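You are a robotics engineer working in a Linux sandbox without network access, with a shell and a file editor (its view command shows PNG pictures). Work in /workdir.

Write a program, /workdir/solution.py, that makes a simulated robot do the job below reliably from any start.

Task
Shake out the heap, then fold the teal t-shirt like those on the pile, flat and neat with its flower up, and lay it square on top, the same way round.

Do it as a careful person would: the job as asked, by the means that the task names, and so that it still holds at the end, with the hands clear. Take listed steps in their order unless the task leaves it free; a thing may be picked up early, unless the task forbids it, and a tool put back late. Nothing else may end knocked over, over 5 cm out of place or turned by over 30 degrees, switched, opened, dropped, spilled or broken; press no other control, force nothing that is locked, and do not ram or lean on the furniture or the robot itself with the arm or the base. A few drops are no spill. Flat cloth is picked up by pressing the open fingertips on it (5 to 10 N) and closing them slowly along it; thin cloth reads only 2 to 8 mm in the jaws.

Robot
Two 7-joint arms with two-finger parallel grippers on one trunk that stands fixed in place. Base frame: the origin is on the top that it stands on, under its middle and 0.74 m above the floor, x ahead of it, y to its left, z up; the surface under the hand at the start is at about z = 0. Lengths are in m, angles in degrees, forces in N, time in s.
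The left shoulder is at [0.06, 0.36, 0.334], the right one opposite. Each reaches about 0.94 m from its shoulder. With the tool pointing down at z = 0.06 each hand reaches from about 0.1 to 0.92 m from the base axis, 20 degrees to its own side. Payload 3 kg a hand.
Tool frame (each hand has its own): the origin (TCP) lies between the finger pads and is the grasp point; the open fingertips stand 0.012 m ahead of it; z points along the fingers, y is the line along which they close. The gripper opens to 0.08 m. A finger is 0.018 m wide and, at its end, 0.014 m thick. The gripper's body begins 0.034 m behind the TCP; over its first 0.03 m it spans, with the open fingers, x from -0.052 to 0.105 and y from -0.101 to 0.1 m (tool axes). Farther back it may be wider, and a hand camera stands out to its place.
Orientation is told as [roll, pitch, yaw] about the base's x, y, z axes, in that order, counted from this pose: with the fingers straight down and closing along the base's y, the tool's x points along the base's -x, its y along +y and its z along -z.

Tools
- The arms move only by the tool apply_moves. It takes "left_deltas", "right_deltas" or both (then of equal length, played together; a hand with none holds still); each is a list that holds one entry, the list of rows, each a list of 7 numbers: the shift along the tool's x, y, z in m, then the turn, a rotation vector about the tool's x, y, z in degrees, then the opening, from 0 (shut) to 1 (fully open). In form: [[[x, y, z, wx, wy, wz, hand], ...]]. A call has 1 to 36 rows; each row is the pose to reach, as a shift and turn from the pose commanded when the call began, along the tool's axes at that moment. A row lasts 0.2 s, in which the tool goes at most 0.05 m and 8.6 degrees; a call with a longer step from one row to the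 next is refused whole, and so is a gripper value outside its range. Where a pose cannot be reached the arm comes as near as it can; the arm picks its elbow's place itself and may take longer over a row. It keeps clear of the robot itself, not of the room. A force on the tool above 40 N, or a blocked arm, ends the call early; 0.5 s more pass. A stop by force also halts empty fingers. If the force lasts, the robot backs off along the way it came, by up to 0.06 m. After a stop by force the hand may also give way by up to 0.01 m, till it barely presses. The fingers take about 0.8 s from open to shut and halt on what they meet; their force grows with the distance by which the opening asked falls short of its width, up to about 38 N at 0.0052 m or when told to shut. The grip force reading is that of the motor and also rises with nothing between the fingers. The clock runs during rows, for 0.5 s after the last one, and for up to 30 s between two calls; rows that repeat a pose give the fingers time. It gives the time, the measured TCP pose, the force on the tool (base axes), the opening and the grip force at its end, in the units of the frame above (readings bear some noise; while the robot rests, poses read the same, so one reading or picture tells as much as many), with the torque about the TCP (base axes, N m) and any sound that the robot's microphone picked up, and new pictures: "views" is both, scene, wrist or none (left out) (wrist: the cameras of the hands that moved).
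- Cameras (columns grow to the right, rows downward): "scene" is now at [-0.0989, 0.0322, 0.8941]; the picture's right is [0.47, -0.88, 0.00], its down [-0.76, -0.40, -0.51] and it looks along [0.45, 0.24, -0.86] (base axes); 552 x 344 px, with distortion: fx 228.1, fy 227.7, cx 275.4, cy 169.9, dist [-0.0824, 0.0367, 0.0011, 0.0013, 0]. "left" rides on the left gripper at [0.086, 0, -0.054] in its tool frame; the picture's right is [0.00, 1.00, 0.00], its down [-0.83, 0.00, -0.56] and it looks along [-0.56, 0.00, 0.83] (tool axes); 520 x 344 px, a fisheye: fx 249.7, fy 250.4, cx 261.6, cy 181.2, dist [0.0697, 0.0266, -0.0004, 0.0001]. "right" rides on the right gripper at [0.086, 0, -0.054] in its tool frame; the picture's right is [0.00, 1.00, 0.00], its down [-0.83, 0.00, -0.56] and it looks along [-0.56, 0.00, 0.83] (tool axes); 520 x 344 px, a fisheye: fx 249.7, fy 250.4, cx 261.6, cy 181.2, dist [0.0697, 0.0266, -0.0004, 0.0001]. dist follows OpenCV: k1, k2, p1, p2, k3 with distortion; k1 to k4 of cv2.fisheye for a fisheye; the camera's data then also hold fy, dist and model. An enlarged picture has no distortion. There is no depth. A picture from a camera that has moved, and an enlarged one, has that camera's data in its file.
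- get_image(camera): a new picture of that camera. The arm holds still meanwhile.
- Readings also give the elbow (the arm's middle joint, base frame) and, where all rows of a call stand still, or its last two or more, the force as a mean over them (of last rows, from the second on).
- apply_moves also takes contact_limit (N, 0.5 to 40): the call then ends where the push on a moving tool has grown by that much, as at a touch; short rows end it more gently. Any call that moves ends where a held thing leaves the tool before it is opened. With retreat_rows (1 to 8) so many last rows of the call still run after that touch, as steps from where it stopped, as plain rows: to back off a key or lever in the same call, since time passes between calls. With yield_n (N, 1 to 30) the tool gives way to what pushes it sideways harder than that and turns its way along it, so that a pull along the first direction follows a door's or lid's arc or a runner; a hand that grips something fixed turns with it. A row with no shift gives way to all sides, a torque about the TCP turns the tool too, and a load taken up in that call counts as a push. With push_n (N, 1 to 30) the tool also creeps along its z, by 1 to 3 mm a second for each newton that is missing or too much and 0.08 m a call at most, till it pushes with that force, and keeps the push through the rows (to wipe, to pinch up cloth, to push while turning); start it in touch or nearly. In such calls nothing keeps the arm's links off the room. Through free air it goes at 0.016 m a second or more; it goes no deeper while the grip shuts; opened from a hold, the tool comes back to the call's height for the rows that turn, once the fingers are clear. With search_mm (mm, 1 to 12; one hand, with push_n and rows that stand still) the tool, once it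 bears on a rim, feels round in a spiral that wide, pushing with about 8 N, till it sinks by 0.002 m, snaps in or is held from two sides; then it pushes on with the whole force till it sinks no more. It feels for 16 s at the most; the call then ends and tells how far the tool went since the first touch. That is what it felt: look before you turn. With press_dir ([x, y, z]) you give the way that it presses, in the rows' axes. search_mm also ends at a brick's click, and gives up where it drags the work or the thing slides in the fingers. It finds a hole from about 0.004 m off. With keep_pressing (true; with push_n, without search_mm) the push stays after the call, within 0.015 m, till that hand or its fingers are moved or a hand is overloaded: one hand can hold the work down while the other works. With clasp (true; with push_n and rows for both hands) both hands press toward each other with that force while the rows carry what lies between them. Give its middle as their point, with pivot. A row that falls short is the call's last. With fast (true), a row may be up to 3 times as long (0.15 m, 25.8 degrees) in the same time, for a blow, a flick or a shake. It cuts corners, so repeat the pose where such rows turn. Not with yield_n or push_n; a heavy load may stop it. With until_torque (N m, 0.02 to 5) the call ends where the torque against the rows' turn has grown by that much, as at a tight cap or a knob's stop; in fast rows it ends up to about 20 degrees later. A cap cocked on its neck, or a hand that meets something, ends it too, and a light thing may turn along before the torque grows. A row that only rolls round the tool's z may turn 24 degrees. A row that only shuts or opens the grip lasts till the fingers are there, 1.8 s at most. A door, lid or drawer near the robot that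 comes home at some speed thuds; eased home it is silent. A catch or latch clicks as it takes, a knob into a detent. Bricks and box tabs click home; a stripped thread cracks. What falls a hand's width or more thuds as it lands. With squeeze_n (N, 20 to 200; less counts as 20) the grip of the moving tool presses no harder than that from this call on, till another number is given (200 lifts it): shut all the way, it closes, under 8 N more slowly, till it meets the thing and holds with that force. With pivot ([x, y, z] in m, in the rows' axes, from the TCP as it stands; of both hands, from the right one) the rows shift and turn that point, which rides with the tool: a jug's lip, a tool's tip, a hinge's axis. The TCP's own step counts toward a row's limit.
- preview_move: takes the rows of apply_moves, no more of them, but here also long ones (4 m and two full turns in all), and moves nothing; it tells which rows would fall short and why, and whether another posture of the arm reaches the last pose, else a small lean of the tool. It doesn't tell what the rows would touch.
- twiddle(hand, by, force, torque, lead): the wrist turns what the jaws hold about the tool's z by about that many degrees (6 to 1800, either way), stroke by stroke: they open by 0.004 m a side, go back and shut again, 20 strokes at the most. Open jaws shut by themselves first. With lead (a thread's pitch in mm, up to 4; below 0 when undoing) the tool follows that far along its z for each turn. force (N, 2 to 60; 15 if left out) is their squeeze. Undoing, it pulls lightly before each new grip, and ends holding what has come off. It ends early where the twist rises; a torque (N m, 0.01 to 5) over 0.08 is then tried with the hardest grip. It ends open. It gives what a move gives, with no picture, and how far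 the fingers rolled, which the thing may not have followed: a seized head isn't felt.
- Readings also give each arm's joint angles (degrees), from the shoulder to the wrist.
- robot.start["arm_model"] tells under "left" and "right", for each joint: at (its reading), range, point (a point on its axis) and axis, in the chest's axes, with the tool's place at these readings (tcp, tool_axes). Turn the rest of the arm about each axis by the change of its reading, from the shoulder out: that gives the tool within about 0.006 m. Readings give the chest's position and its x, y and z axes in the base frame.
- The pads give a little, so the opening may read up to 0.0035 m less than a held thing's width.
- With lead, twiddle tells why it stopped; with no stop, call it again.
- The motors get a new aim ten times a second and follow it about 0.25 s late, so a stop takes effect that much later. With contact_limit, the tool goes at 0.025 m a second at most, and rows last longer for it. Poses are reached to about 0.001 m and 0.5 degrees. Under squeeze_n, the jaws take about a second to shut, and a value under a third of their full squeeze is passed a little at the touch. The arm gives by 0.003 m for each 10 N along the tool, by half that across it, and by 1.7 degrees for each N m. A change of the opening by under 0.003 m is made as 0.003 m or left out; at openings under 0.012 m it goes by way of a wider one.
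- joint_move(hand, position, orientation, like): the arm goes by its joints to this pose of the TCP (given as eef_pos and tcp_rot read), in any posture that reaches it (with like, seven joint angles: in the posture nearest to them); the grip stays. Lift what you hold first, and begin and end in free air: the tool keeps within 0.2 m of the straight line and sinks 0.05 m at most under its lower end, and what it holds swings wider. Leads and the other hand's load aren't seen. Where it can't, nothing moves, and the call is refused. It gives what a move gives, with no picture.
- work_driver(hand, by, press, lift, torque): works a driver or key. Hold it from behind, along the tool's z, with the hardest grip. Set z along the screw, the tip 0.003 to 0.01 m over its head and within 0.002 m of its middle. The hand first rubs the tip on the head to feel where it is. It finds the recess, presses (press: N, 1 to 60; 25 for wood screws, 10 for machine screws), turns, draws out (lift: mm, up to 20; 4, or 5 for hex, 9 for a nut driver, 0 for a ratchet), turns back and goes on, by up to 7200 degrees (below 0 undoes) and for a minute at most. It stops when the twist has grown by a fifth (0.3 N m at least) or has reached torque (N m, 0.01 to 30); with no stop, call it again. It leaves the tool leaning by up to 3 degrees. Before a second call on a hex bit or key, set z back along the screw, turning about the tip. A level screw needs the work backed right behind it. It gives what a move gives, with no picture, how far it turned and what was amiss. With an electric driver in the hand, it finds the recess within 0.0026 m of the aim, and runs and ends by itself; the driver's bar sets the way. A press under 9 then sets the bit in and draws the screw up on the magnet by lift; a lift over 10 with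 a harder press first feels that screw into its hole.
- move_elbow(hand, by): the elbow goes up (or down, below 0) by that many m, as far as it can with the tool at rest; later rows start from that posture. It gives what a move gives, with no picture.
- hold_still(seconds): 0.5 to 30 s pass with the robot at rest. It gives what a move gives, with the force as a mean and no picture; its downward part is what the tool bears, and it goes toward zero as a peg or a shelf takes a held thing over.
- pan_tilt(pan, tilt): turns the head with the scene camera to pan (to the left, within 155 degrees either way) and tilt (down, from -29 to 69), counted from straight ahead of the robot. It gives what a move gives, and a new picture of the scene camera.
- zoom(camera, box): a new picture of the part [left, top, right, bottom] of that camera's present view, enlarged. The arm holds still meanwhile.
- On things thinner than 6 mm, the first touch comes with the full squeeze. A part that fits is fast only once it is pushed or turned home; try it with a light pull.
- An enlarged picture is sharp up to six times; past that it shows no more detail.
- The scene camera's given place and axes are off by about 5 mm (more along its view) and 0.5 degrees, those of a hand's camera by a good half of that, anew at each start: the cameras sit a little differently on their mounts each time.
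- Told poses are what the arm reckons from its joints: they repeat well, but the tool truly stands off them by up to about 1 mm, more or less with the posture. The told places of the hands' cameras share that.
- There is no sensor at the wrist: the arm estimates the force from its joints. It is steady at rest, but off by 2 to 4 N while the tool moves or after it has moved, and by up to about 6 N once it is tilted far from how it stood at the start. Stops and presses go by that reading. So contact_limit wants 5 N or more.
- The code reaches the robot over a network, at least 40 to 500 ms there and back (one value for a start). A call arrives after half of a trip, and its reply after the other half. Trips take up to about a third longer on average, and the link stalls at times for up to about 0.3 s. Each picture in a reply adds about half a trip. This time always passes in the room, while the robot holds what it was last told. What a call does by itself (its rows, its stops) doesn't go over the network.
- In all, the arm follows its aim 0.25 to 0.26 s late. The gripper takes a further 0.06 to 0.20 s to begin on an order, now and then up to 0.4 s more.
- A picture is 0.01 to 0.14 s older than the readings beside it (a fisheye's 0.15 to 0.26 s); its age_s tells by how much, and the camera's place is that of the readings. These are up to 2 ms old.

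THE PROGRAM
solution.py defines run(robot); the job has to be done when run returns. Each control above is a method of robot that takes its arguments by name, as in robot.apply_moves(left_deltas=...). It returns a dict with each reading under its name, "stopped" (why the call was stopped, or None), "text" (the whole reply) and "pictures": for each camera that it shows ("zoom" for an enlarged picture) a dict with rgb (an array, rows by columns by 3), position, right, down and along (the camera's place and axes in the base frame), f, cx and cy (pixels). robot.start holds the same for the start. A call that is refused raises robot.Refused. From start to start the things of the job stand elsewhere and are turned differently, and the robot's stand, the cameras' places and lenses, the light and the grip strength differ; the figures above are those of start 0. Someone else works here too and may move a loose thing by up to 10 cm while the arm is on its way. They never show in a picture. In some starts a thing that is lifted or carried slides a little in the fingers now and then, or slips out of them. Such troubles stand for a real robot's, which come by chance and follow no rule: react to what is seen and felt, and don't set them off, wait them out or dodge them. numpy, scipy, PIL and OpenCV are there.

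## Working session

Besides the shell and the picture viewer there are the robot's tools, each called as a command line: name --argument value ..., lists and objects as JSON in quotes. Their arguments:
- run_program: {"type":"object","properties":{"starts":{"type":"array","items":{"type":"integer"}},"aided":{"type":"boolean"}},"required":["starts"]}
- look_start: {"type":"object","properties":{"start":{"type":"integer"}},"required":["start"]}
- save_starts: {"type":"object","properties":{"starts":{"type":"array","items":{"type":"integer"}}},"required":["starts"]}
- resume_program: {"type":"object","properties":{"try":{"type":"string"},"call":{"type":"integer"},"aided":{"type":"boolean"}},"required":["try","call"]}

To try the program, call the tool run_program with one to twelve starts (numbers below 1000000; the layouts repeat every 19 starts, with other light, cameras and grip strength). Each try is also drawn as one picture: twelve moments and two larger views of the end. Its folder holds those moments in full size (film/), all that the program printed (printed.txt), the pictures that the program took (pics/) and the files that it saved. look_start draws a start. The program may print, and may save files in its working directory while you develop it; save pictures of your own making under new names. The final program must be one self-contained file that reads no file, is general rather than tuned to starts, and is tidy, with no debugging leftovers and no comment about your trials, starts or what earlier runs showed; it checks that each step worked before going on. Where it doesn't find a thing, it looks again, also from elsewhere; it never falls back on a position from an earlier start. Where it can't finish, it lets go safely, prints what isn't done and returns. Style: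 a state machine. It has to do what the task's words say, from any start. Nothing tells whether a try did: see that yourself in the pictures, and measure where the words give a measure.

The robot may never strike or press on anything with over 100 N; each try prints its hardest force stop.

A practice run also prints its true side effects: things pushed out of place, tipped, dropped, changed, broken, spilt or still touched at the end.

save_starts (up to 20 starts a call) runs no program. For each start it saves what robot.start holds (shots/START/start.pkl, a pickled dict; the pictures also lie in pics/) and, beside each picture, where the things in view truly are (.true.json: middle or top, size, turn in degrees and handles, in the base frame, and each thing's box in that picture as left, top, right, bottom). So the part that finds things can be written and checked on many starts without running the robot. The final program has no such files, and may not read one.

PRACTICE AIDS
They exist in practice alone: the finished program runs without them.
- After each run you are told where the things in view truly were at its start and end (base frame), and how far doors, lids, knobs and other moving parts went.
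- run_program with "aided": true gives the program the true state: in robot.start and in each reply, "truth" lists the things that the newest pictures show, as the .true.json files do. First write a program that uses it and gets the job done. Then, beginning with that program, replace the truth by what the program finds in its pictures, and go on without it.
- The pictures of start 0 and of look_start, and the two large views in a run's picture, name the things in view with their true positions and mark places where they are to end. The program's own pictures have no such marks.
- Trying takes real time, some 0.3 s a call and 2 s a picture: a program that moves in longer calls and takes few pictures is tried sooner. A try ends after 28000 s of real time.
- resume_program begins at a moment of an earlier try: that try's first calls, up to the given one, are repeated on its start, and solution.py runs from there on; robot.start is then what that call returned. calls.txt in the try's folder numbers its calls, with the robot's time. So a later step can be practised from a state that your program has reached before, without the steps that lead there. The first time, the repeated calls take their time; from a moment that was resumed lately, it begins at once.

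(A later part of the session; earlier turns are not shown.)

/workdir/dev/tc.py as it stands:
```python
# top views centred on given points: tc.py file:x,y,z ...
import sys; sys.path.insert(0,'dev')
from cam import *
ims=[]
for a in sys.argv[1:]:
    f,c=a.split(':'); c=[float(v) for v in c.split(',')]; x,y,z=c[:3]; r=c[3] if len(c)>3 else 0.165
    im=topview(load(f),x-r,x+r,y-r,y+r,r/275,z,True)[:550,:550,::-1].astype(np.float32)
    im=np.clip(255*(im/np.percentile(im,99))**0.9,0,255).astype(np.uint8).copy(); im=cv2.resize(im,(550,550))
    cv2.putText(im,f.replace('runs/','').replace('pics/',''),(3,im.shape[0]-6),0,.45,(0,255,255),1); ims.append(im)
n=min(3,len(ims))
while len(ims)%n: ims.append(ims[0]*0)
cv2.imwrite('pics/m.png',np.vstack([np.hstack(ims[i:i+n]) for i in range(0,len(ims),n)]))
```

resume_program --try "033_start42" --call 105 --aided true

```text
start 42: the program ran to its end; ended at 277 s after 27 calls; force stops 0; side effects: none; picture: runs/035_start42/film.png
truly, at the start (base frame, m): teal t-shirt middle [0.109, 0.113, 0.035], its own corners (two of the hem, then the upper outer ends) [[0.116, 0.157, 0.001], [0.136, 0.107, 0.002], [0.119, -0.003, 0.001], [0.051, 0.153, 0.001]], the middle of its top edge [0.108, 0.083, 0.056], 18% lying open; purple cloth middle [0.418, 0.683, 0.016], its own corners [[0.383, 0.795, 0.001], [0.329, 0.661, 0.013], [0.391, 0.526, 0.022], [0.528, 0.707, 0.001]], 37% lying open; folded teal t-shirt middle [0.12, 0.566, 0.031], turned -100.0 degrees
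truly, at the end (base frame, m): teal t-shirt middle [0.092, 0.565, 0.054], its own corners (two of the hem, then the upper outer ends) [[0.187, 0.597, 0.05], [0.183, 0.524, 0.053], [0.11, 0.51, 0.057], [0.118, 0.634, 0.053]], the middle of its top edge [0.199, 0.558, 0.048], 27% lying open; window handle middle [0.679, -0.094, 0.587], turned to 0.0 degrees (shut 0.0, open 90.0)
truly, parts that move: window handle turns from 0 (shut) to 90 (open) degrees: 0 at the start, 0 to 0 on the way, 0 at the end
check_stack: the packet does not lie square on the pile
The shirt lies folded on the pile.
```

resume_program --try "031_start47" --call 149 --aided true

```text
start 47: the program ran to its end; ended at 405 s after 17 calls; force stops 0; side effects: none; picture: runs/036_start47/film.png
truly, at the start (base frame, m): teal t-shirt middle [0.212, -0.191, 0.032], its own corners (two of the hem, then the upper outer ends) [[0.133, -0.195, 0.001], [0.205, -0.186, 0.001], [0.262, -0.289, 0.001], [0.157, -0.114, 0.001]], the middle of its top edge [0.296, -0.213, 0.005], 20% lying open
truly, at the end (base frame, m): teal t-shirt middle [0.211, 0.206, 0.054], its own corners (two of the hem, then the upper outer ends) [[0.297, 0.195, 0.051], [0.233, 0.112, 0.04], [0.212, 0.185, 0.046], [0.264, 0.231, 0.051]], the middle of its top edge [0.314, 0.152, 0.043], 28% lying open; purple cloth middle [0.517, 0.384, 0.016], its own corners [[0.483, 0.496, 0.001], [0.429, 0.361, 0.013], [0.491, 0.226, 0.022], [0.628, 0.407, 0.001]], 37% lying open; folded teal t-shirt middle [0.237, 0.23, 0.031], turned -110.0 degrees; folded teal t-shirt middle [0.255, 0.201, 0.01], turned -108.0 degrees; window handle middle [0.779, -0.393, 0.587], turned to 0.0 degrees (shut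 0.0, open 90.0)
truly, parts that move: window handle turns from 0 (shut) to 90 (open) degrees: 0 at the start, 0 to 0 on the way, 0 at the end
check_stack: the packet does not lie square on the pile
The shirt lies folded on the pile.
```

```bash
cd /workdir; for r in 035_start42 036_start47; do cut -c1-200 runs/$r/log.txt; ls runs/$r/pics | grep png| tail -6; done
```

```text
STATE check_packet after call 0 wall 1069
#1 apply n=8 t=225.7 w=1073 | r 0.461 0.041 0.295 F 0.0 -0.9 0.0 w 0.0800 q 15 23 38 96 -17 89 -3
#2 TRUE {"corners":[[0.317,0.091,0.027],[0.311,-0.086,0.014],[0.528,-0.08,0.02],[0.521,0.092,0.014]],"top_z":0.036,"own_corners":[[0.499,0.033,0.01],[0.495,-0.036,0.012],[0.428,-0.048,0.016],[0.424,0.
#3 apply n=7 t=228.8 w=1079 | r 0.421 -0.359 0.360 F -0.8 -2.5 1.5 w 0.0800 q -13 -36 12 148 7 67 -6
   as_folded Frame([0.316, 0.007] -1deg 0.223x0.190) [0.396, -0.003] 41.423 0.038
#4 apply n=7 t=231.1 w=1082 | l 0.171 0.596 0.286 F 0.4 -1.7 1.8 w 0.0798 q -33 -40 -23 158 -22 83 -12
#5 TRUE {"corners":[[0.317,0.091,0.027],[0.311,-0.086,0.014],[0.528,-0.08,0.02],[0.521,0.092,0.014]],"top_z":0.036,"own_corners":[[0.499,0.033,0.01],[0.495,-0.036,0.012],[0.428,-0.048,0.016],[0.424,0.
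   PILE [[[0.12, 0.566, 0.031], -100.0], [[0.13, 0.563, 0.01], -102.0]]
#6 apply n=6 t=233.3 w=1087 | l 0.420 0.339 0.360 F -1.1 -1.6 1.2 w 0.0798 q -2 -35 5 148 3 67 0
   as_folded Frame([0.006, 0.584] -9deg 0.229x0.190) [0.075, 0.571] 46.373 0.04
   as_folded Frame([0.006, 0.584] -9deg 0.229x0.190) [0.075, 0.571] 46.373 0.04
STATE tow after call 6 wall 1087
   pinch {'left': [[0.33, 0.083, 0.02], 4.168, [-0.49, -0.157, -0.858]]}
#7 apply n=6 t=237.2 w=1095 | l 0.364 0.093 0.082 F 0.5 -1.8 3.7 w 0.0447 q 13 16 20 141 25 47 14
#8 apply n=3 t=238.5 w=1101 | l 0.338 0.086 0.037 F 3.0 -2.1 2.6 w 0.0447 q 15 22 21 143 27 39 13
#9 apply n=12 t=241.5 w=1138 | l 0.336 0.067 0.031 F 1.3 -2.8 3.9 w 0.0052 q 16 24 22 141 27 38 15
#10 apply n=24 t=246.9 w=1228 | l 0.082 0.690 0.072 F 0.3 -3.5 1.2 w 0.0052 q -37 10 -39 157 -40 37 -47
   let_go {'left': [[0.081, 0.689, 0.074], -4.28, [-0.509, -0.102, -0.855]]}
#11 apply n=1 t=248.1 w=1248 | l 0.082 0.690 0.072 F -0.1 -3.0 1.2 w 0.0400 q -37 10 -39 157 -40 36 -47
#12 apply n=3 t=249.3 w=1258 | l 0.117 0.697 0.132 F 0.6 -2.6 0.4 w 0.0400 q -34 -2 -36 155 -37 51 -48
#13 apply n=8 t=251.7 w=1261 | l 0.420 0.341 0.359 F 1.5 -0.9 0.8 w 0.0800 q -2 -35 5 148 3 67 1
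STATE check_stack after call 13 wall 1261
#14 apply n=7 t=253.8 w=1265 | l 0.193 0.590 0.338 F 1.1 -1.8 2.3 w 0.0800 q -23 -47 -21 154 -28 90 -31
#15 TRUE {"corners":[[0.062,0.69,0.029],[0.091,0.523,0.056],[0.284,0.557,0.027],[0.246,0.729,0.001]],"top_z":0.073,"own_corners":[[0.252,0.655,0.019],[0.259,0.591,0.02],[0.202,0.57,0.059],[0.181,0.68,
   PILE [[[0.109, 0.572, 0.031], -95.0], [[0.128, 0.564, 0.01], -101.0]]
#16 apply n=6 t=255.9 w=1269 | l 0.421 0.340 0.359 F -1.4 -0.6 1.7 w 0.0800 q -2 -35 5 148 3 67 0
   goal Frame([0.013, 0.583] -9deg 0.223x0.190) packet Frame([0.066, 0.62] 10deg 0.223x0.190) spin 19.5 misfit 0.125 pulls [[-1, [[[0.051, 0.52], -5.609], [[0.011, 0.499], -10.047]]]]
STATE nudge after call 16 wall 1269
   goal Frame([0.013, 0.583] -9deg 0.223x0.190) packet Frame([0.066, 0.62] 10deg 0.223x0.190) spin 19.5 misfit 0.125 pulls [[-1, [[[0.051, 0.52], -5.609], [[0.011, 0.499], -10.047]]]]
   pinch {'left': [[0.097, 0.542, 0.058], 105.222, [0.281, -0.656, -0.7]]}
#17 apply n=10 t=260.5 w=1277 | l 0.078 0.588 0.105 F 0.8 -3.1 0.4 w 0.0449 q -46 5 -48 157 18 66 -7
#18 apply n=3 t=261.7 w=1287 | l 0.091 0.557 0.072 F -0.2 -3.2 1.6 w 0.0449 q -45 9 -45 162 25 59 -12
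#19 apply n=12 t=264.7 w=1336 | l 0.112 0.552 0.063 F -6.0 -2.0 9.2 w 0.0067 q -43 11 -41 162 31 58 -13
#20 apply n=5 t=266.3 w=1372 | l 0.012 0.499 0.073 F -0.5 -2.6 0.6 w 0.0064 q -50 3 -55 170 0 54 -14
   let_go {'left': [[0.011, 0.499, 0.074], 95.175, [0.162, -0.695, -0.7]]}
#21 apply n=1 t=267.5 w=1392 | l 0.011 0.499 0.072 F -1.1 -2.7 0.9 w 0.0403 q -50 3 -55 169 0 54 -14
#22 apply n=3 t=268.7 w=1405 | l 0.001 0.548 0.122 F -1.3 -4.3 0.1 w 0.0403 q -51 -7 -56 162 -8 68 -7
#23 apply n=10 t=271.7 w=1410 | l 0.422 0.339 0.358 F 0.2 -1.6 -0.1 w 0.0800 q 1 -34 2 148 2 67 2
STATE check_stack after call 23 wall 1410
#24 apply n=7 t=273.9 w=1413 | l 0.141 0.574 0.337 F 1.8 -2.6 1.8 w 0.0800 q -22 -60 -25 160 -33 98 -31
#25 TRUE {"corners":[[-0.005,0.649,0.053],[-0.004,0.48,0.059],[0.19,0.47,0.061],[0.197,0.654,0.045]],"top_z":0.078,"own_corners":[[0.187,0.597,0.05],[0.183,0.524,0.053],[0.11,0.51,0.057],[0.118,0.634,
   PILE [[[0.109, 0.572, 0.031], -95.0], [[0.128, 0.564, 0.01], -101.0]]
#26 apply n=6 t=276.7 w=1418 | l 0.421 0.339 0.357 F -0.1 -1.3 1.4 w 0.0800 q 1 -34 2 148 1 67 2
   goal Frame([0.013, 0.583] -9deg 0.223x0.190) packet Frame([-0.021, 0.566] 0deg 0.223x0.190) spin 9.3 misfit 0.049 pulls []
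PRINT check_stack: the packet does not lie square on the pile
#27 TRUE {"corners":[[-0.005,0.649,0.053],[-0.004,0.48,0.059],[0.19,0.47,0.061],[0.197,0.654,0.045]],"top_z":0.078,"own_corners":[[0.187,0.597,0.05],[0.183,0.524,0.053],[0.11,0.51,0.057],[0.118,0.634,
PRINT The shirt lies folded on the pile.
136_right.png
140_left.png
151_left.png
162_left.png
165_scene.png
STATE check_packet after call 0 wall 1997
#1 apply n=8 t=370.2 w=2000 | r 0.557 -0.087 0.295 F -0.8 1.2 0.2 w 0.0799 q 6 21 27 96 -8 88 5
#2 TRUE {"corners":[[0.39,-0.023,0.01],[0.401,-0.211,0.018],[0.604,-0.199,0.013],[0.599,-0.04,0.015]],"top_z":0.038,"own_corners":[[0.571,-0.087,0.009],[0.554,-0.173,0.007],[0.496,-0.131,0.005],[0.526
   PILE [[[0.245, 0.201, 0.031], -106.0], [[0.255, 0.201, 0.01], -108.0]]
#3 apply n=7 t=373.5 w=2006 | r 0.421 -0.490 0.360 F -1.3 0.2 -0.6 w 0.0799 q -20 -30 0 144 0 66 -20
   as_folded Frame([0.394, -0.115] 3deg 0.220x0.189) [0.473, -0.115] 42.695 0.036
#4 apply n=11 t=376.7 w=2010 | r 0.287 0.149 0.284 F -1.7 -1.1 0.2 w 0.0799 q -14 2 77 129 26 42 104
#5 TRUE {"corners":[[0.39,-0.023,0.01],[0.401,-0.211,0.018],[0.604,-0.199,0.013],[0.599,-0.04,0.015]],"top_z":0.038,"own_corners":[[0.571,-0.087,0.009],[0.554,-0.173,0.007],[0.496,-0.131,0.005],[0.526
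   PILE [[[0.245, 0.201, 0.031], -106.0], [[0.255, 0.201, 0.01], -108.0]]
#6 apply n=10 t=380.6 w=2015 | r 0.421 -0.490 0.360 F -1.4 0.0 -0.1 w 0.0799 q -20 -30 1 144 0 66 -20
   as_folded Frame([0.145, 0.234] -16deg 0.221x0.184) [0.208, 0.215] 45.219 0.037
   as_folded Frame([0.145, 0.234] -16deg 0.221x0.184) [0.208, 0.215] 45.219 0.037
STATE tow after call 6 wall 2015
   pinch {'left': [[0.404, -0.036, 0.02], 8.215, [-0.478, -0.191, -0.858]]}
#7 apply n=7 t=384.6 w=2021 | l 0.438 -0.020 0.079 F -0.8 0.1 -0.8 w 0.0446 q 19 31 20 117 21 51 28
#8 apply n=3 t=386.6 w=2030 | l 0.413 -0.031 0.034 F 1.0 2.2 -0.3 w 0.0446 q 21 36 20 119 21 45 28
#9 apply n=12 t=389.7 w=2055 | l 0.408 -0.052 0.022 F 1.1 3.7 6.1 w 0.0050 q 23 39 20 116 21 44 30
#10 apply n=16 t=393.6 w=2090 | l 0.188 0.310 0.072 F 2.9 0.7 0.9 w 0.0046 q -1 5 14 168 6 58 -3
   let_go {'left': [[0.188, 0.31, 0.074], -9.171, [-0.771, 0.081, -0.632]]}
#11 apply n=1 t=394.9 w=2100 | l 0.188 0.310 0.072 F 2.5 1.5 0.7 w 0.0396 q -1 5 14 168 6 58 -3
#12 apply n=3 t=396.2 w=2109 | l 0.242 0.305 0.116 F 1.8 1.3 -2.3 w 0.0396 q -1 1 13 160 5 70 -3
#13 apply n=6 t=398.3 w=2111 | l 0.421 0.302 0.357 F 0.0 -0.3 -2.8 w 0.0795 q -3 -34 11 147 7 67 3
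STATE check_stack after call 13 wall 2111
#14 apply n=11 t=401.5 w=2115 | r 0.257 0.155 0.338 F -2.1 -0.6 0.5 w 0.0799 q -17 -24 75 125 50 61 93
#15 TRUE {"corners":[[0.088,0.173,0.062],[0.265,0.078,0.045],[0.348,0.235,0.046],[0.164,0.332,0.053]],"top_z":0.082,"own_corners":[[0.297,0.195,0.051],[0.233,0.112,0.04],[0.212,0.185,0.046],[0.264,0.2
   PILE [[[0.237, 0.23, 0.031], -110.0], [[0.255, 0.201, 0.01], -108.0]]
#16 apply n=10 t=404.6 w=2120 | r 0.421 -0.492 0.359 F -1.0 2.2 1.0 w 0.0799 q -20 -30 -0 144 0 66 -20
   goal Frame([0.15, 0.232] -16deg 0.220x0.189) packet Frame([0.133, 0.257] -25deg 0.220x0.189) spin -8.6 misfit 0.041 pulls []
PRINT check_stack: the packet does not lie square on the pile
#17 TRUE {"corners":[[0.088,0.173,0.062],[0.265,0.078,0.045],[0.348,0.235,0.046],[0.164,0.332,0.053]],"top_z":0.082,"own_corners":[[0.297,0.195,0.051],[0.233,0.112,0.04],[0.212,0.185,0.046],[0.264,0.2
   PILE [[[0.237, 0.23, 0.031], -110.0], [[0.255, 0.201, 0.01], -108.0]]
PRINT The shirt lies folded on the pile.
187_right.png
190_right.png
202_right.png
204_scene.png
```

```bash
cd /workdir && R=runs/035_start42/pics; Q=runs/036_start47/pics; python3 dev/tc.py $R/136_right.png:0.42,0,0.02 $R/151_left.png:0.15,0.6,0.05,0.2 $R/162_left.png:0.12,0.566,0.055,0.2 $Q/187_right.png:0.5,-0.11,0.02 $Q/190_right.png:0.245,0.2,0.03,0.2 $Q/202_right.png:0.245,0.2,0.055,0.2
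```

```text
(no output)
```

View /workdir/pics/m.png

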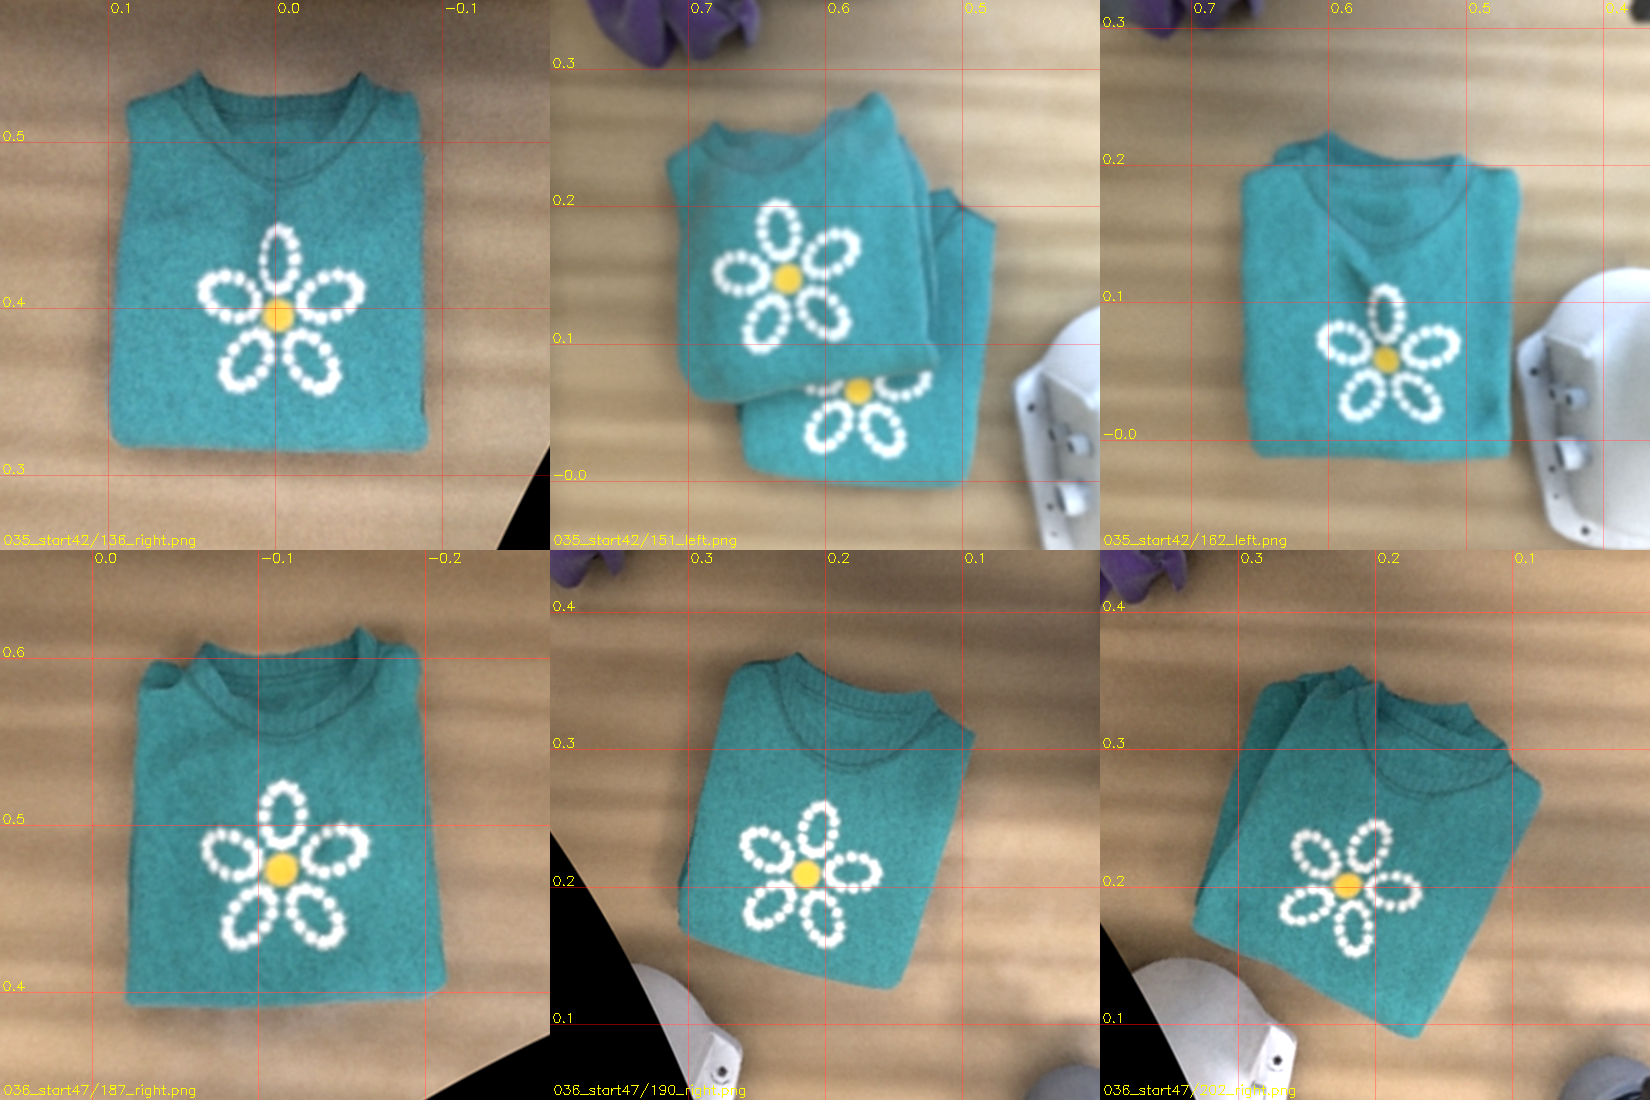

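```bash
cd /workdir && ls -lt --time-style=+%H:%M runs | awk '{print $6,$7}' | tr '\n' ';'; echo; ls -l --time-style=+%d.%H:%M dev | awk '{print $6,$7,$5}' | sort | tr '\n' ';'; grep -l -i -E "carry|hang" dev/*.py; head -c 600 log.txt
```

```text
 ;05:32 036_start47;04:54 035_start42;04:28 034_start53;04:02 033_start50;03:56 033_start45;03:53 033_start53;03:51 033_start44;03:49 033_start38;03:48 033_start42;03:21 032_start42;03:21 032_start49;03:21 032_start54;03:21 032_start45;03:21 032_start48;03:21 032_start55;03:21 032_start53;03:21 032_start44;03:21 032_start46;03:21 032_start50;03:21 032_start38;03:21 032_start43;03:00 031_start47;02:56 031_start45;02:56 031_start49;02:51 031_start44;02:51 031_start40;02:33 031_start42;02:05 030_start8;01:59 029_start8;01:35 028_start7;01:27 028_start15;01:20 028_start0;01:19 028_start14;01:08 028_start2;01:04 028_start10;00:23 027_start8;00:12 026_start8;23:26 025_start8;23:11 024_start8;23:07 023_start8;22:36 022_start8;22:29 021_start8;21:59 020_start8;21:28 019_start3;21:14 019_start8;21:13 019_start1;21:08 019_start6;20:40 018_start3;20:36 017_start3;20:30 016_start3;20:21 015_start3;20:12 014_start3;19:40 012_start2;19:40 012_start12;19:33 011_start3;19:26 010_start3;19:11 009_start3;19:01 008_start3;18:50 007_start3;18:31 006_start3;18:29 006_start4;18:29 006_start8;18:29 006_start10;18:27 006_start5;18:27 006_start12;18:25 006_start6;18:25 006_start11;18:24 006_start17;18:24 006_start7;18:24 006_start2;18:23 006_start0;18:10 005_start10;18:09 005_start6;18:08 005_start3;18:08 005_start0;17:57 004_start6;17:52 003_start6;17:42 002_start1;
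  ;27.17:51 base.py 2629;27.17:51 e1.py 908;27.17:52 cam.py 2222;27.17:53 e2.py 799;27.17:58 kin.py 1560;27.18:00 e3.py 1870;27.18:11 mont.py 550;27.18:14 t_mask.py 993;27.18:15 core.py 10805;27.18:15 e4.py 5464;27.18:39 e5.py 1215;27.19:03 balls.py 1174;27.19:04 e6.py 921;27.19:11 last.sh 283;27.19:12 e7.py 1048;27.19:12 x.py 1343;27.19:31 e8.py 753;27.19:31 hook.py 1458;27.19:39 e9.py 2367;27.19:52 t_table.py 688;27.20:00 t_arm.py 587;27.20:07 r1.py 2300;27.20:12 tv.py 592;27.20:16 model.py 1488;27.20:16 r2.py 1276;27.20:24 k1.py 1306;27.20:25 r3.py 736;27.20:32 kb.py 851;27.20:33 k3.py 1443;27.20:35 r4.py 1596;27.20:36 r5.py 280;27.20:36 rb.py 4273;27.20:40 show.sh 199;27.20:42 k4.py 1795;27.20:48 k2.py 1396;27.20:48 k5.py 1352;27.20:51 all.sh 227;27.21:34 hull.py 947;27.21:34 lg.sh 169;27.21:34 tops.py 1370;27.22:08 t_hem.py 2273;27.23:00 s8.py 420;27.23:08 h1.py 1733;27.23:09 k6.py 1585;28.00:07 tw.py 1809;28.00:07 w1.py 1299;28.00:13 s8p.py 487;28.00:25 tw2.py 1260;28.01:39 tc.py 705;28.01:41 k7.py 1462;28.01:42 k8.py 1381;28.01:52 k9.py 1766;28.01:54 x1.py 1237;28.02:00 x2.py 1437;28.02:25 stop2.py 289;28.03:02 sf.py 1021;28.03:03 rp.py 687;28.03:04 fz.py 1521;28.03:04 hook2.py 2700;28.03:10 fz2.py 927;28.03:10 mock.py 10858;28.03:19 sv.py 218;28.04:09 st.py 2412;28.04:09 st2.py 601;28.04:12 build.py 525;28.04:12 rs.sh 119;28.04:12 stop.py 83;28.04:12 trace.py 945;28.04:29 fzt.py 1754;28.04:29 rs.py 894;dev/core.py
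dev/e4.py
dev/mock.py
dev/x1.py
dev/x2.py
```

```bash
cd /workdir && cat dev/x1.py dev/x2.py dev/w1.py; for r in 027_start8 029_start8 030_start8; do echo == $r; cut -c1-170 runs/$r/log.txt | head -40; ls runs/$r/pics | grep png | tr '\n' ' '; done
```

```text
def _tow(self):
    rig, pile, top, packet, goal = self.rig, self.room.pile, self.room.pile_top, self.packet, self.goal()
    spot, end = packet.point(0.014), goal.point(0.012)
    spin = wrap(angle_of(goal.along) - angle_of(packet.along))
    hand = 'left'
    offers = []
    curve = [p + top * UP for p in laying_curve(end + 0.2 * goal.along, end, 0.205)]
    for share, (cost, axes) in itertools.product((0.5, 1.0), self.scoops(-packet.along, 8)):
        onward = [at(spot, 0.035), at(spot + 0.03 * packet.along, 0.13), at(spot + 0.1 * packet.along, 0.28)]
        onward += [(p, leaning(0.0, share * self.lean(hand, p)) @ TOOL_DOWN @ turn(UP, spin) @ axes) for p in [curve[0] + 0.03 * UP] + curve]
        offers.append(self.pinch_offer(cost + 10 * share, spot, axes, onward, 0.004))
    ways = self.best({hand: offers}, 'carry')
    self.pinch(ways, 0.05, packet.along, 0.016)
    w = ways[hand]
    rig.move({hand: w[2:5]}, speed=0.15, rest=2)
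    rig.head_view(10, 55); rig.close_view()
    rig.move({hand: w[5:6]}, speed=0.2, ease=4, rest=3)
    rig.move({hand: w[6:-1]}, speed=0.12)
    self.let_go([hand], 0.035)
    self.overhead(at(goal.middle(), 0.06), 0.38, ALL_YAWS)
    return None
_tow.__name__ = 'tow'
Job.tow = _tow
def _tow(self):
    rig, pile, top, packet = self.rig, self.room.pile, self.room.pile_top, self.packet
    goal = Frame(packet.origin + [0.0, 0.1], heading(10), packet.length, packet.width)
    spin = wrap(angle_of(goal.along) - angle_of(packet.along))
    offers = {h: [] for h in HANDS}
    for hand in HANDS:
        v = SIDE[hand] * (packet.width / 2 - 0.022)
        spot, end = packet.point(0.014, v), goal.point(0.012, v)
        curve = laying_curve(end + 0.2 * goal.along, end, 0.205)
        for skew in (0, 20, 40):
            for cost, axes in self.scoops(turned(-packet.along, -SIDE[hand] * skew), 8):
                onward = [at(spot, 0.035), at(spot + 0.03 * packet.along, 0.13), at(spot + 0.1 * packet.along, 0.27)]
                onward += [(p, turn(UP, spin) @ axes) for p in [curve[0] + 0.04 * UP] + curve]
                offers[hand].append(self.pinch_offer(cost + 0.2 * skew, spot, axes, onward, 0.004))
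    ways = self.best(offers, 'carry')
    self.pinch(ways, 0.05, packet.along, 0.016)
    rig.move({h: w[2:5] for h, w in ways.items()}, speed=0.15, rest=2)
    rig.head_view(10, 55); rig.close_view()
    rig.move({h: w[5:6] for h, w in ways.items()}, speed=0.15, ease=4, rest=3)
    rig.move({h: w[6:-1] for h, w in ways.items()}, speed=0.12)
    self.let_go(HANDS, 0.035)
    log('GOAL', goal)
    self.overhead(at(goal.middle(), 0.02), 0.38, ALL_YAWS)
    return None
_tow.__name__ = 'tow'
Job.tow = _tow
def _viewpoint(spot, height, axes):
    sight = axes @ turn(ACROSS, -22)[:, 2]
    return spot + sight * height / sight[2] - axes @ HAND_CAMERA, axes, 1.0
_move = Rig.move
def _move2(self, ways, speed=0.245, **k):
    if speed != 0.12:
        return _move(self, ways, speed, **k)
    (hand, way), = ways.items()
    eye = OTHER[hand]
    log('TRACK', [w[0] for w in way])
    back = -unit(way[-1][0] - way[-2][0])[:2]
    spot = at(self.room.pile.middle() + 0.14 * back, 0.03)
    placed = False
    for i, point in enumerate(way):
        _move(self, {hand: [point]}, speed, ease=1)
        if not placed and np.linalg.norm(point[0] - way[-1][0]) < 0.33:
            offers = []
            for off, slant, yaw in itertools.product((0, -25, -50), (30, 42), ALL_YAWS):
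                axes = leaning(0.0, slant * turned(back, off)) @ TOOL_DOWN @ down(yaw, 22)
                offers.append((abs(off) + 0.3 * slant, [_viewpoint(spot, 0.33, axes)]))
            w = self.choose({eye: offers, hand: [(0, [point] + way[i + 1:])]})
            log('OBSERVER', w and w[eye][0][:2])
            if w:
                _move(self, {eye: w[eye]}, 0.4, rest=1); placed = True
        self.picture(eye if placed else 'scene')
    _move(self, {eye: [(self.place(eye) - 0.15 * ACROSS,)]}, 0.4)
Rig.move = _move2
== 027_start8
STATE check_packet after call 0 wall 256
#1 apply n=7 t=212.3 w=259 | l 0.424 -0.040 0.299 F 1.0 0.6 1.3 w 0.0799 q 18 16 34 103 -11 86 -4
#2 TRUE {"corners":[[0.288,-0.085,0.01],[0.487,-0.09,0.002],[0.493,0.104,0.01],[0.305,0.112,0.019]],"top_z":0.039,"own_corners":[[0.479,0.026,0.009],[0.48,-0.03,0.012],[0
#3 apply n=7 t=214.8 w=263 | l 0.419 0.342 0.360 F 1.3 -0.7 -1.1 w 0.0799 q -7 -35 9 148 6 68 -2
   as_folded ['Frame([0.295, 0.016] -4deg 0.213x0.202)', [0.358, 0.006], 40.251, 0.038]
#4 apply n=6 t=216.7 w=265 | l 0.239 0.572 0.290 F -0.7 1.3 -0.5 w 0.0799 q -26 -37 -14 157 -21 79 -28
#5 TRUE {"corners":[[0.288,-0.085,0.01],[0.487,-0.09,0.002],[0.493,0.104,0.01],[0.305,0.112,0.019]],"top_z":0.039,"own_corners":[[0.479,0.026,0.009],[0.48,-0.03,0.012],[0
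#6 apply n=5 t=218.9 w=268 | l 0.419 0.341 0.360 F 0.7 0.2 1.1 w 0.0799 q -6 -35 8 148 5 68 -2
   as_folded ['Frame([0.072, 0.564] 3deg 0.216x0.180)', [0.138, 0.566], 43.955, 0.035]
   as_folded ['Frame([0.072, 0.564] 3deg 0.216x0.180)', [0.138, 0.566], 43.955, 0.035]
STATE tow after call 6 wall 269
   pinch {'left': [[0.318, 0.096, 0.019], 21.273, [-0.192, -0.219, -0.957]]}
#7 apply n=6 t=221.6 w=272 | l 0.329 0.112 0.087 F 2.0 0.0 -0.4 w 0.0500 q 13 5 28 158 42 23 22
#8 apply n=3 t=222.9 w=275 | l 0.320 0.100 0.036 F 1.0 0.5 -0.5 w 0.0500 q 12 18 31 156 44 12 19
#9 apply n=12 t=225.9 w=295 | l 0.321 0.085 0.021 F 1.2 1.5 3.5 w 0.0062 q 15 22 30 154 44 9 20
TRACK [[0.318, 0.096, 0.028], [0.319, 0.184, 0.03], [0.355, 0.258, 0.03], [0.399, 0.313, 0.03], [0.429, 0.363, 0.03], [0.439, 0.415, 0.03], [0.42, 0.47, 0.03], [0.364, 0.
#10 apply n=1 t=226.8 w=301 | l 0.317 0.095 0.026 F 1.2 -0.2 -0.6 w 0.0062 q 13 20 32 155 45 9 18
#11 TRUE {"corners":[[0.287,-0.083,0.012],[0.486,-0.091,0.003],[0.486,0.11,0.012],[0.303,0.095,0.007]],"top_z":0.037,"own_corners":[[0.478,0.028,0.008],[0.48,-0.027,0.013
#12 apply n=4 t=228.5 w=313 | l 0.318 0.184 0.029 F 1.9 1.0 -1.0 w 0.0059 q 8 14 22 160 29 20 6
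#13 TRUE {"corners":[[0.238,0.021,0.012],[0.426,-0.046,0.003],[0.483,0.151,0.011],[0.303,0.188,0.01]],"top_z":0.035,"own_corners":[[0.456,0.071,0.009],[0.44,0.018,0.014],
#14 apply n=4 t=230.2 w=325 | l 0.354 0.258 0.029 F 1.3 0.1 -0.3 w 0.0059 q 4 14 12 158 11 27 -10
#15 TRUE {"corners":[[0.226,0.128,0.013],[0.382,0.004,0.003],[0.499,0.172,0.009],[0.341,0.265,0.009]],"top_z":0.035,"own_corners":[[0.447,0.105,0.009],[0.416,0.06,0.014],
#16 apply n=3 t=231.8 w=337 | l 0.398 0.313 0.029 F 1.6 1.2 0.0 w 0.0059 q 0 16 6 154 -0 27 -22
#17 TRUE {"corners":[[0.241,0.22,0.013],[0.359,0.06,0.003],[0.516,0.193,0.009],[0.388,0.322,0.009]],"top_z":0.035,"own_corners":[[0.449,0.14,0.009],[0.407,0.106,0.014],[0
#18 apply n=3 t=233.3 w=347 | l 0.427 0.363 0.029 F 1.1 -0.2 0.3 w 0.0059 q -3 18 3 149 -6 30 -31
#19 TRUE {"corners":[[0.261,0.287,0.013],[0.362,0.115,0.003],[0.533,0.231,0.008],[0.418,0.373,0.009]],"top_z":0.035,"own_corners":[[0.46,0.185,0.01],[0.414,0.155,0.014],[
#20 apply n=3 t=234.8 w=356 | l 0.437 0.416 0.029 F 1.5 -0.4 0.8 w 0.0059 q -7 19 -0 147 -8 30 -36
#21 TRUE {"corners":[[0.274,0.334,0.012],[0.379,0.165,0.003],[0.547,0.287,0.009],[0.428,0.426,0.009]],"top_z":0.035,"own_corners":[[0.476,0.238,0.009],[0.431,0.207,0.014]
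#22 apply n=3 t=236.2 w=367 | l 0.418 0.470 0.029 F 1.8 1.5 0.2 w 0.0059 q -12 19 -4 148 -6 30 -38
#23 TRUE {"corners":[[0.272,0.361,0.012],[0.405,0.213,0.003],[0.549,0.363,0.009],[0.407,0.478,0.009]],"top_z":0.034,"own_corners":[[0.487,0.301,0.009],[0.448,0.264,0.014]
#24 apply n=4 t=237.9 w=378 | l 0.362 0.516 0.056 F 1.2 0.6 -0.4 w 0.0059 q -18 10 -8 155 -1 32 -35
OBSERVER [[0.436, 0.348, 0.338], [[0.815, -0.532, -0.23], [-0.473, -0.84, 0.265], [-0.334, -0.107, -0.936]]]
#25 apply n=14 t=241.9 w=402 | r 0.438 0.349 0.337 F -0.7 -0.9 0.1 w 0.0799 q 48 57 25 36 -1 82 -88
#26 TRUE {"corners":[[0.255,0.372,0.01],[0.427,0.272,0.002],[0.519,0.459,0.011],[0.35,0.521,0.036]],"top_z":0.059,"own_corners":[[0.48,0.38,0.009],[0.454,0.332,0.014],[0.
#27 apply n=4 t=243.5 w=416 | l 0.281 0.541 0.081 F 2.8 0.1 -0.3 w 0.0057 q -24 2 -15 160 1 41 -29
#28 TRUE {"corners":[[0.232,0.376,0.018],[0.43,0.346,0.002],[0.442,0.555,0.017],[0.266,0.541,0.062]],"top_z":0.084,"own_corners":[[0.436,0.467,0.009],[0.431,0.412,0.014],
#29 apply n=4 t=245.2 w=446 | l 0.194 0.556 0.081 F 2.1 -0.1 -0.4 w 0.0057 q -32 -1 -24 165 -1 45 -28
#30 TRUE {"corners":[[0.179,0.55,0.063],[0.196,0.385,0.012],[0.394,0.408,0.002],[0.34,0.606,0.018]],"top_z":0.084,"own_corners":[[0.366,0.522,0.009],[0.377,0.473,0.015],[
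#31 apply n=3 t=246.8 w=475 | l 0.139 0.601 0.082 F 1.2 0.2 -1.6 w 0.0057 q -39 -0 -31 164 -6 44 -38
#32 TRUE {"corners":[[0.126,0.594,0.062],[0.135,0.428,0.022],[0.331,0.439,0.013],[0.3,0.636,0.038]],"top_z":0.084,"own_corners":[[0.311,0.547,0.027],[0.32,0.498,0.018],[0
132_left.png 135_left.png 142_scene.png 144_scene.png 146_scene.png 148_scene.png 150_scene.png 152_scene.png 154_scene.png 157_right.png 159_right.png 161_right.png 163_right.png 165_right.png 173_scene.png == 029_start8
STATE check_packet after call 0 wall 2
#1 apply n=7 t=211.6 w=6 | l 0.424 -0.042 0.298 F 1.7 1.0 0.7 w 0.0799 q 18 17 34 102 -12 86 -4
#2 TRUE {"corners":[[0.288,-0.085,0.01],[0.487,-0.09,0.002],[0.493,0.104,0.01],[0.305,0.112,0.019]],"top_z":0.039,"own_corners":[[0.479,0.026,0.009],[0.48,-0.03,0.012],[0
#3 apply n=7 t=214.0 w=9 | l 0.419 0.341 0.359 F 1.4 0.9 -0.8 w 0.0799 q -7 -36 9 148 6 67 -2
   as_folded ['Frame([0.295, 0.016] -4deg 0.213x0.202)', [0.359, 0.006], 40.228, 0.038]
#4 apply n=6 t=216.8 w=12 | l 0.240 0.572 0.289 F 0.3 0.8 -1.1 w 0.0799 q -26 -37 -14 157 -21 79 -28
#5 TRUE {"corners":[[0.288,-0.085,0.01],[0.487,-0.09,0.002],[0.493,0.104,0.01],[0.305,0.112,0.019]],"top_z":0.039,"own_corners":[[0.479,0.026,0.009],[0.48,-0.03,0.012],[0
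#6 apply n=5 t=218.9 w=15 | l 0.419 0.341 0.359 F 1.0 0.7 1.6 w 0.0799 q -6 -35 8 148 5 68 -2
   as_folded ['Frame([0.072, 0.564] 3deg 0.216x0.180)', [0.138, 0.566], 43.932, 0.035]
   as_folded ['Frame([0.072, 0.564] 3deg 0.216x0.180)', [0.138, 0.566], 43.932, 0.035]
   pinch {'left': [[0.309, 0.016, 0.017], -93.501, [0.139, -0.008, -0.99]]}
#7 apply n=9 t=221.5 w=19 | l 0.297 0.016 0.088 F 2.4 0.7 1.9 w 0.0500 q 22 11 28 153 -41 16 -4
#8 apply n=3 t=222.8 w=22 | l 0.305 0.016 0.034 F 0.8 0.1 0.3 w 0.0500 q 30 22 16 147 -61 12 12
#9 apply n=12 t=225.8 w=44 | l 0.319 0.015 0.020 F 1.8 0.8 5.5 w 0.0032 q 31 25 14 144 -64 12 13
#10 apply n=13 t=229.1 w=68 | l 0.408 0.010 0.279 F 1.7 1.9 -1.2 w 0.0032 q 14 -10 32 138 -1 44 -47
#11 TRUE {"corners":[[0.36,-0.079,0.115],[0.444,-0.079,0.111],[0.493,0.062,0.099],[0.336,0.069,0.142]],"top_z":0.281,"own_corners":[[0.37,0.014,0.024],[0.358,-0.03,0.01],
#12 TRUE {"corners":[[0.332,0.065,0.143],[0.359,-0.081,0.124],[0.441,-0.078,0.11],[0.488,0.064,0.097]],"top_z":0.281,"own_corners":[[0.365,0.014,0.025],[0.352,-0.027,0.01
#13 apply n=21 t=235.5 w=102 | l 0.286 0.576 0.289 F 1.3 -0.1 -0.1 w 0.0032 q -17 -46 -30 161 -17 62 -117
#14 apply n=15 t=239.2 w=149 | l 0.087 0.566 0.065 F 4.4 -0.4 2.9 w 0.0035 q 7 -6 -97 169 -0 42 -173
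   let_go {'left': [[0.086, 0.565, 0.067], -84.301, [0.073, -0.512, -0.856]]}
#15 apply n=1 t=240.9 w=168 | l 0.086 0.566 0.065 F 1.8 0.1 -1.3 w 0.0354 q 7 -6 -96 169 -1 42 -173
#16 apply n=3 t=242.3 w=183 | l 0.081 0.601 0.124 F 0.0 -0.1 0.9 w 0.0354 q -26 -20 -68 163 -16 58 -160
#17 apply n=10 t=245.1 w=187 | l 0.420 0.341 0.358 F 0.9 0.6 1.2 w 0.0794 q -19 -37 19 148 12 68 -8
#18 joint n=0 t=246.6 w=190 | l 0.420 0.340 0.360 F 1.8 0.0 1.9 w 0.0794 q 3 -35 0 148 0 67 3
#19 apply n=6 t=248.6 w=193 | l 0.231 0.538 0.357 F 0.3 -0.5 1.1 w 0.0794 q -7 -56 -18 157 -30 94 -43
#20 TRUE {"corners":[[0.11,0.638,0.054],[0.127,0.49,0.059],[0.275,0.475,0.043],[0.269,0.662,0.06]],"top_z":0.101,"own_corners":[[0.245,0.541,0.043],[0.234,0.495,0.043],[0
#21 apply n=5 t=250.7 w=197 | l 0.420 0.339 0.360 F 2.0 1.1 0.0 w 0.0794 q 2 -35 1 148 0 67 3
PRINT The shirt lies folded on the pile.
133_left.png 136_left.png 143_scene.png 144_zoom.png 153_left.png == 030_start8
STATE check_packet after call 0 wall 3
#1 apply n=7 t=211.5 w=6 | l 0.424 -0.042 0.298 F 1.5 1.2 0.9 w 0.0799 q 18 16 34 102 -12 86 -4
#2 TRUE {"corners":[[0.288,-0.085,0.01],[0.487,-0.09,0.002],[0.493,0.104,0.01],[0.305,0.112,0.019]],"top_z":0.039,"own_corners":[[0.479,0.026,0.009],[0.48,-0.03,0.012],[0
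#3 apply n=7 t=214.7 w=11 | l 0.420 0.341 0.359 F 1.7 0.2 -0.1 w 0.0799 q -7 -35 9 148 6 68 -2
   as_folded ['Frame([0.295, 0.017] -4deg 0.213x0.202)', [0.359, 0.007], 40.246, 0.038]
#4 apply n=6 t=216.7 w=14 | l 0.239 0.572 0.290 F -0.1 0.1 -0.2 w 0.0799 q -26 -37 -14 157 -21 79 -28
#5 TRUE {"corners":[[0.288,-0.085,0.01],[0.487,-0.09,0.002],[0.493,0.104,0.01],[0.305,0.112,0.019]],"top_z":0.039,"own_corners":[[0.479,0.026,0.009],[0.48,-0.03,0.012],[0
#6 apply n=5 t=219.4 w=18 | l 0.419 0.342 0.360 F 0.3 0.6 1.3 w 0.0799 q -7 -36 9 148 6 68 -2
   as_folded ['Frame([0.072, 0.564] 3deg 0.216x0.179)', [0.138, 0.566], 43.838, 0.035]
   as_folded ['Frame([0.072, 0.564] 3deg 0.216x0.179)', [0.138, 0.566], 43.838, 0.035]
   pinch {'left': [[0.314, 0.095, 0.02], 46.256, [-0.418, -0.579, -0.7]], 'right': [[0.304, -0.062, 0.019], 86.256, [0.117, -0.267, -0.957]]}
#7 apply n=8 t=222.6 w=24 | l 0.342 0.136 0.070 F 1.8 -0.4 -1.8 w 0.0500 q 4 14 18 151 60 47 11 | r 0.296 -0.043 0.086 F 0.0 -1.0 0.0 w 0.0500 q 20 12 35 149 -37 37 2
#8 apply n=3 t=223.9 w=30 | l 0.322 0.109 0.036 F 1.7 1.0 -0.1 w 0.0500 q 7 21 21 150 68 41 6 | r 0.302 -0.058 0.035 F -0.3 0.5 0.3 w 0.0500 q 22 21 28 147 -50 33 11
#9 apply n=12 t=226.9 w=65 | l 0.322 0.089 0.023 F 1.7 1.0 2.4 w 0.0065 q 9 25 22 147 70 39 6 | r 0.316 -0.062 0.021 F -1.2 1.1 6.0 w 0.0067 q 23 24 25 145 -54 32 12
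#10 apply n=13 t=230.2 w=115 | l 0.412 0.088 0.270 F 1.3 0.0 -2.2 w 0.0065 q 4 -6 18 138 49 70 37 | r 0.404 -0.069 0.268 F 0.5 0.2 -1.4 w 0.0067 q 14 -10 31 138 -13 57 -3
#11 TRUE {"corners":[[0.4,-0.095,0.267],[0.456,-0.098,0.118],[0.467,0.127,0.116],[0.401,0.094,0.2]],"top_z":0.28,"own_corners":[[0.426,0.045,0.057],[0.417,-0.043,0.069],[
#12 TRUE {"corners":[[0.4,-0.095,0.267],[0.457,-0.098,0.119],[0.468,0.127,0.116],[0.402,0.094,0.2]],"top_z":0.28,"own_corners":[[0.428,0.044,0.057],[0.419,-0.044,0.069],[
#13 apply n=13 t=235.0 w=181 | l 0.489 0.231 0.259 F 1.5 1.4 -1.9 w 0.0065 q -6 -2 7 135 44 73 34 | r 0.518 0.076 0.257 F -1.1 -1.8 -1.9 w 0.0067 q 20 24 32 101 -32 66 -3
#14 apply n=15 t=238.8 w=232 | l 0.293 0.197 0.025 F 2.6 1.7 0.5 w 0.0065 q 0 18 16 161 80 41 -7 | r 0.321 0.041 0.023 F 2.2 1.2 1.7 w 0.0067 q 32 31 25 131 -51 38 2
   let_go {'left': [[0.293, 0.197, 0.025], 60.0, [-0.268, -0.662, -0.7]], 'right': [[0.321, 0.042, 0.025], 100.0, [0.177, -0.232, -0.957]]}
#15 apply n=1 t=240.1 w=248 | l 0.293 0.197 0.025 F 1.6 1.5 -0.7 w 0.0354 q 0 18 16 161 80 41 -7 | r 0.320 0.041 0.022 F 0.4 0.9 0.2 w 0.0348 q 32 31 25 131 -51 38 2
#16 apply n=3 t=241.3 w=262 | l 0.311 0.243 0.073 F 2.3 0.9 -1.9 w 0.0354 q -4 5 10 164 64 48 3 | r 0.308 0.057 0.089 F 0.5 -0.5 -2.1 w 0.0348 q 30 22 32 132 -41 44 -5
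#17 apply n=10 t=244.2 w=267 | l 0.419 0.339 0.360 F 0.4 -0.2 1.2 w 0.0799 q -10 -36 11 148 7 68 -3 | r 0.420 -0.360 0.358 F 0.2 0.4 -1.1 w 0.0799 q -6 -35 5 148 3 67 -3
GOAL Frame([0.295, 0.117] 10deg 0.213x0.202)
#18 apply n=7 t=246.6 w=271 | l 0.429 0.083 0.318 F 1.7 0.6 1.2 w 0.0799 q 8 -2 31 120 -7 82 -18
#19 TRUE {"corners":[[0.284,0.208,0.02],[0.311,0.011,0.017],[0.505,0.042,0.012],[0.427,0.272,0.011]],"top_z":0.033,"own_corners":[[0.485,0.186,0.009],[0.499,0.105,0.011],
#20 apply n=6 t=248.9 w=275 | l 0.418 0.340 0.360 F 0.7 -0.1 -0.2 w 0.0799 q -10 -36 11 148 7 67 -3
PRINT The shirt lies folded on the pile.
133_left.png 136_left.png 143_scene.png 144_zoom.png 152_left.png 
```

```bash
cd /workdir && A=runs/029_start8/pics; B=runs/030_start8/pics; python3 dev/tc.py $A/133_left.png:0.4,0.01,0.02 $A/153_left.png:0.18,0.567,0.055,0.18 $B/152_left.png:0.4,0.13,0.02,0.18; python3 - <<'EOF'
import cv2,numpy as np
m=cv2.imread('/workdir/pics/m.png')
r=[cv2.resize(cv2.imread(f'/workdir/runs/{d}/pics/144_zoom.png'),(825,577)) for d in ('029_start8','030_start8')]
cv2.imwrite('/workdir/pics/m.png',np.vstack([m,np.hstack(r)]))
EOF
```

```text
(no output)
```

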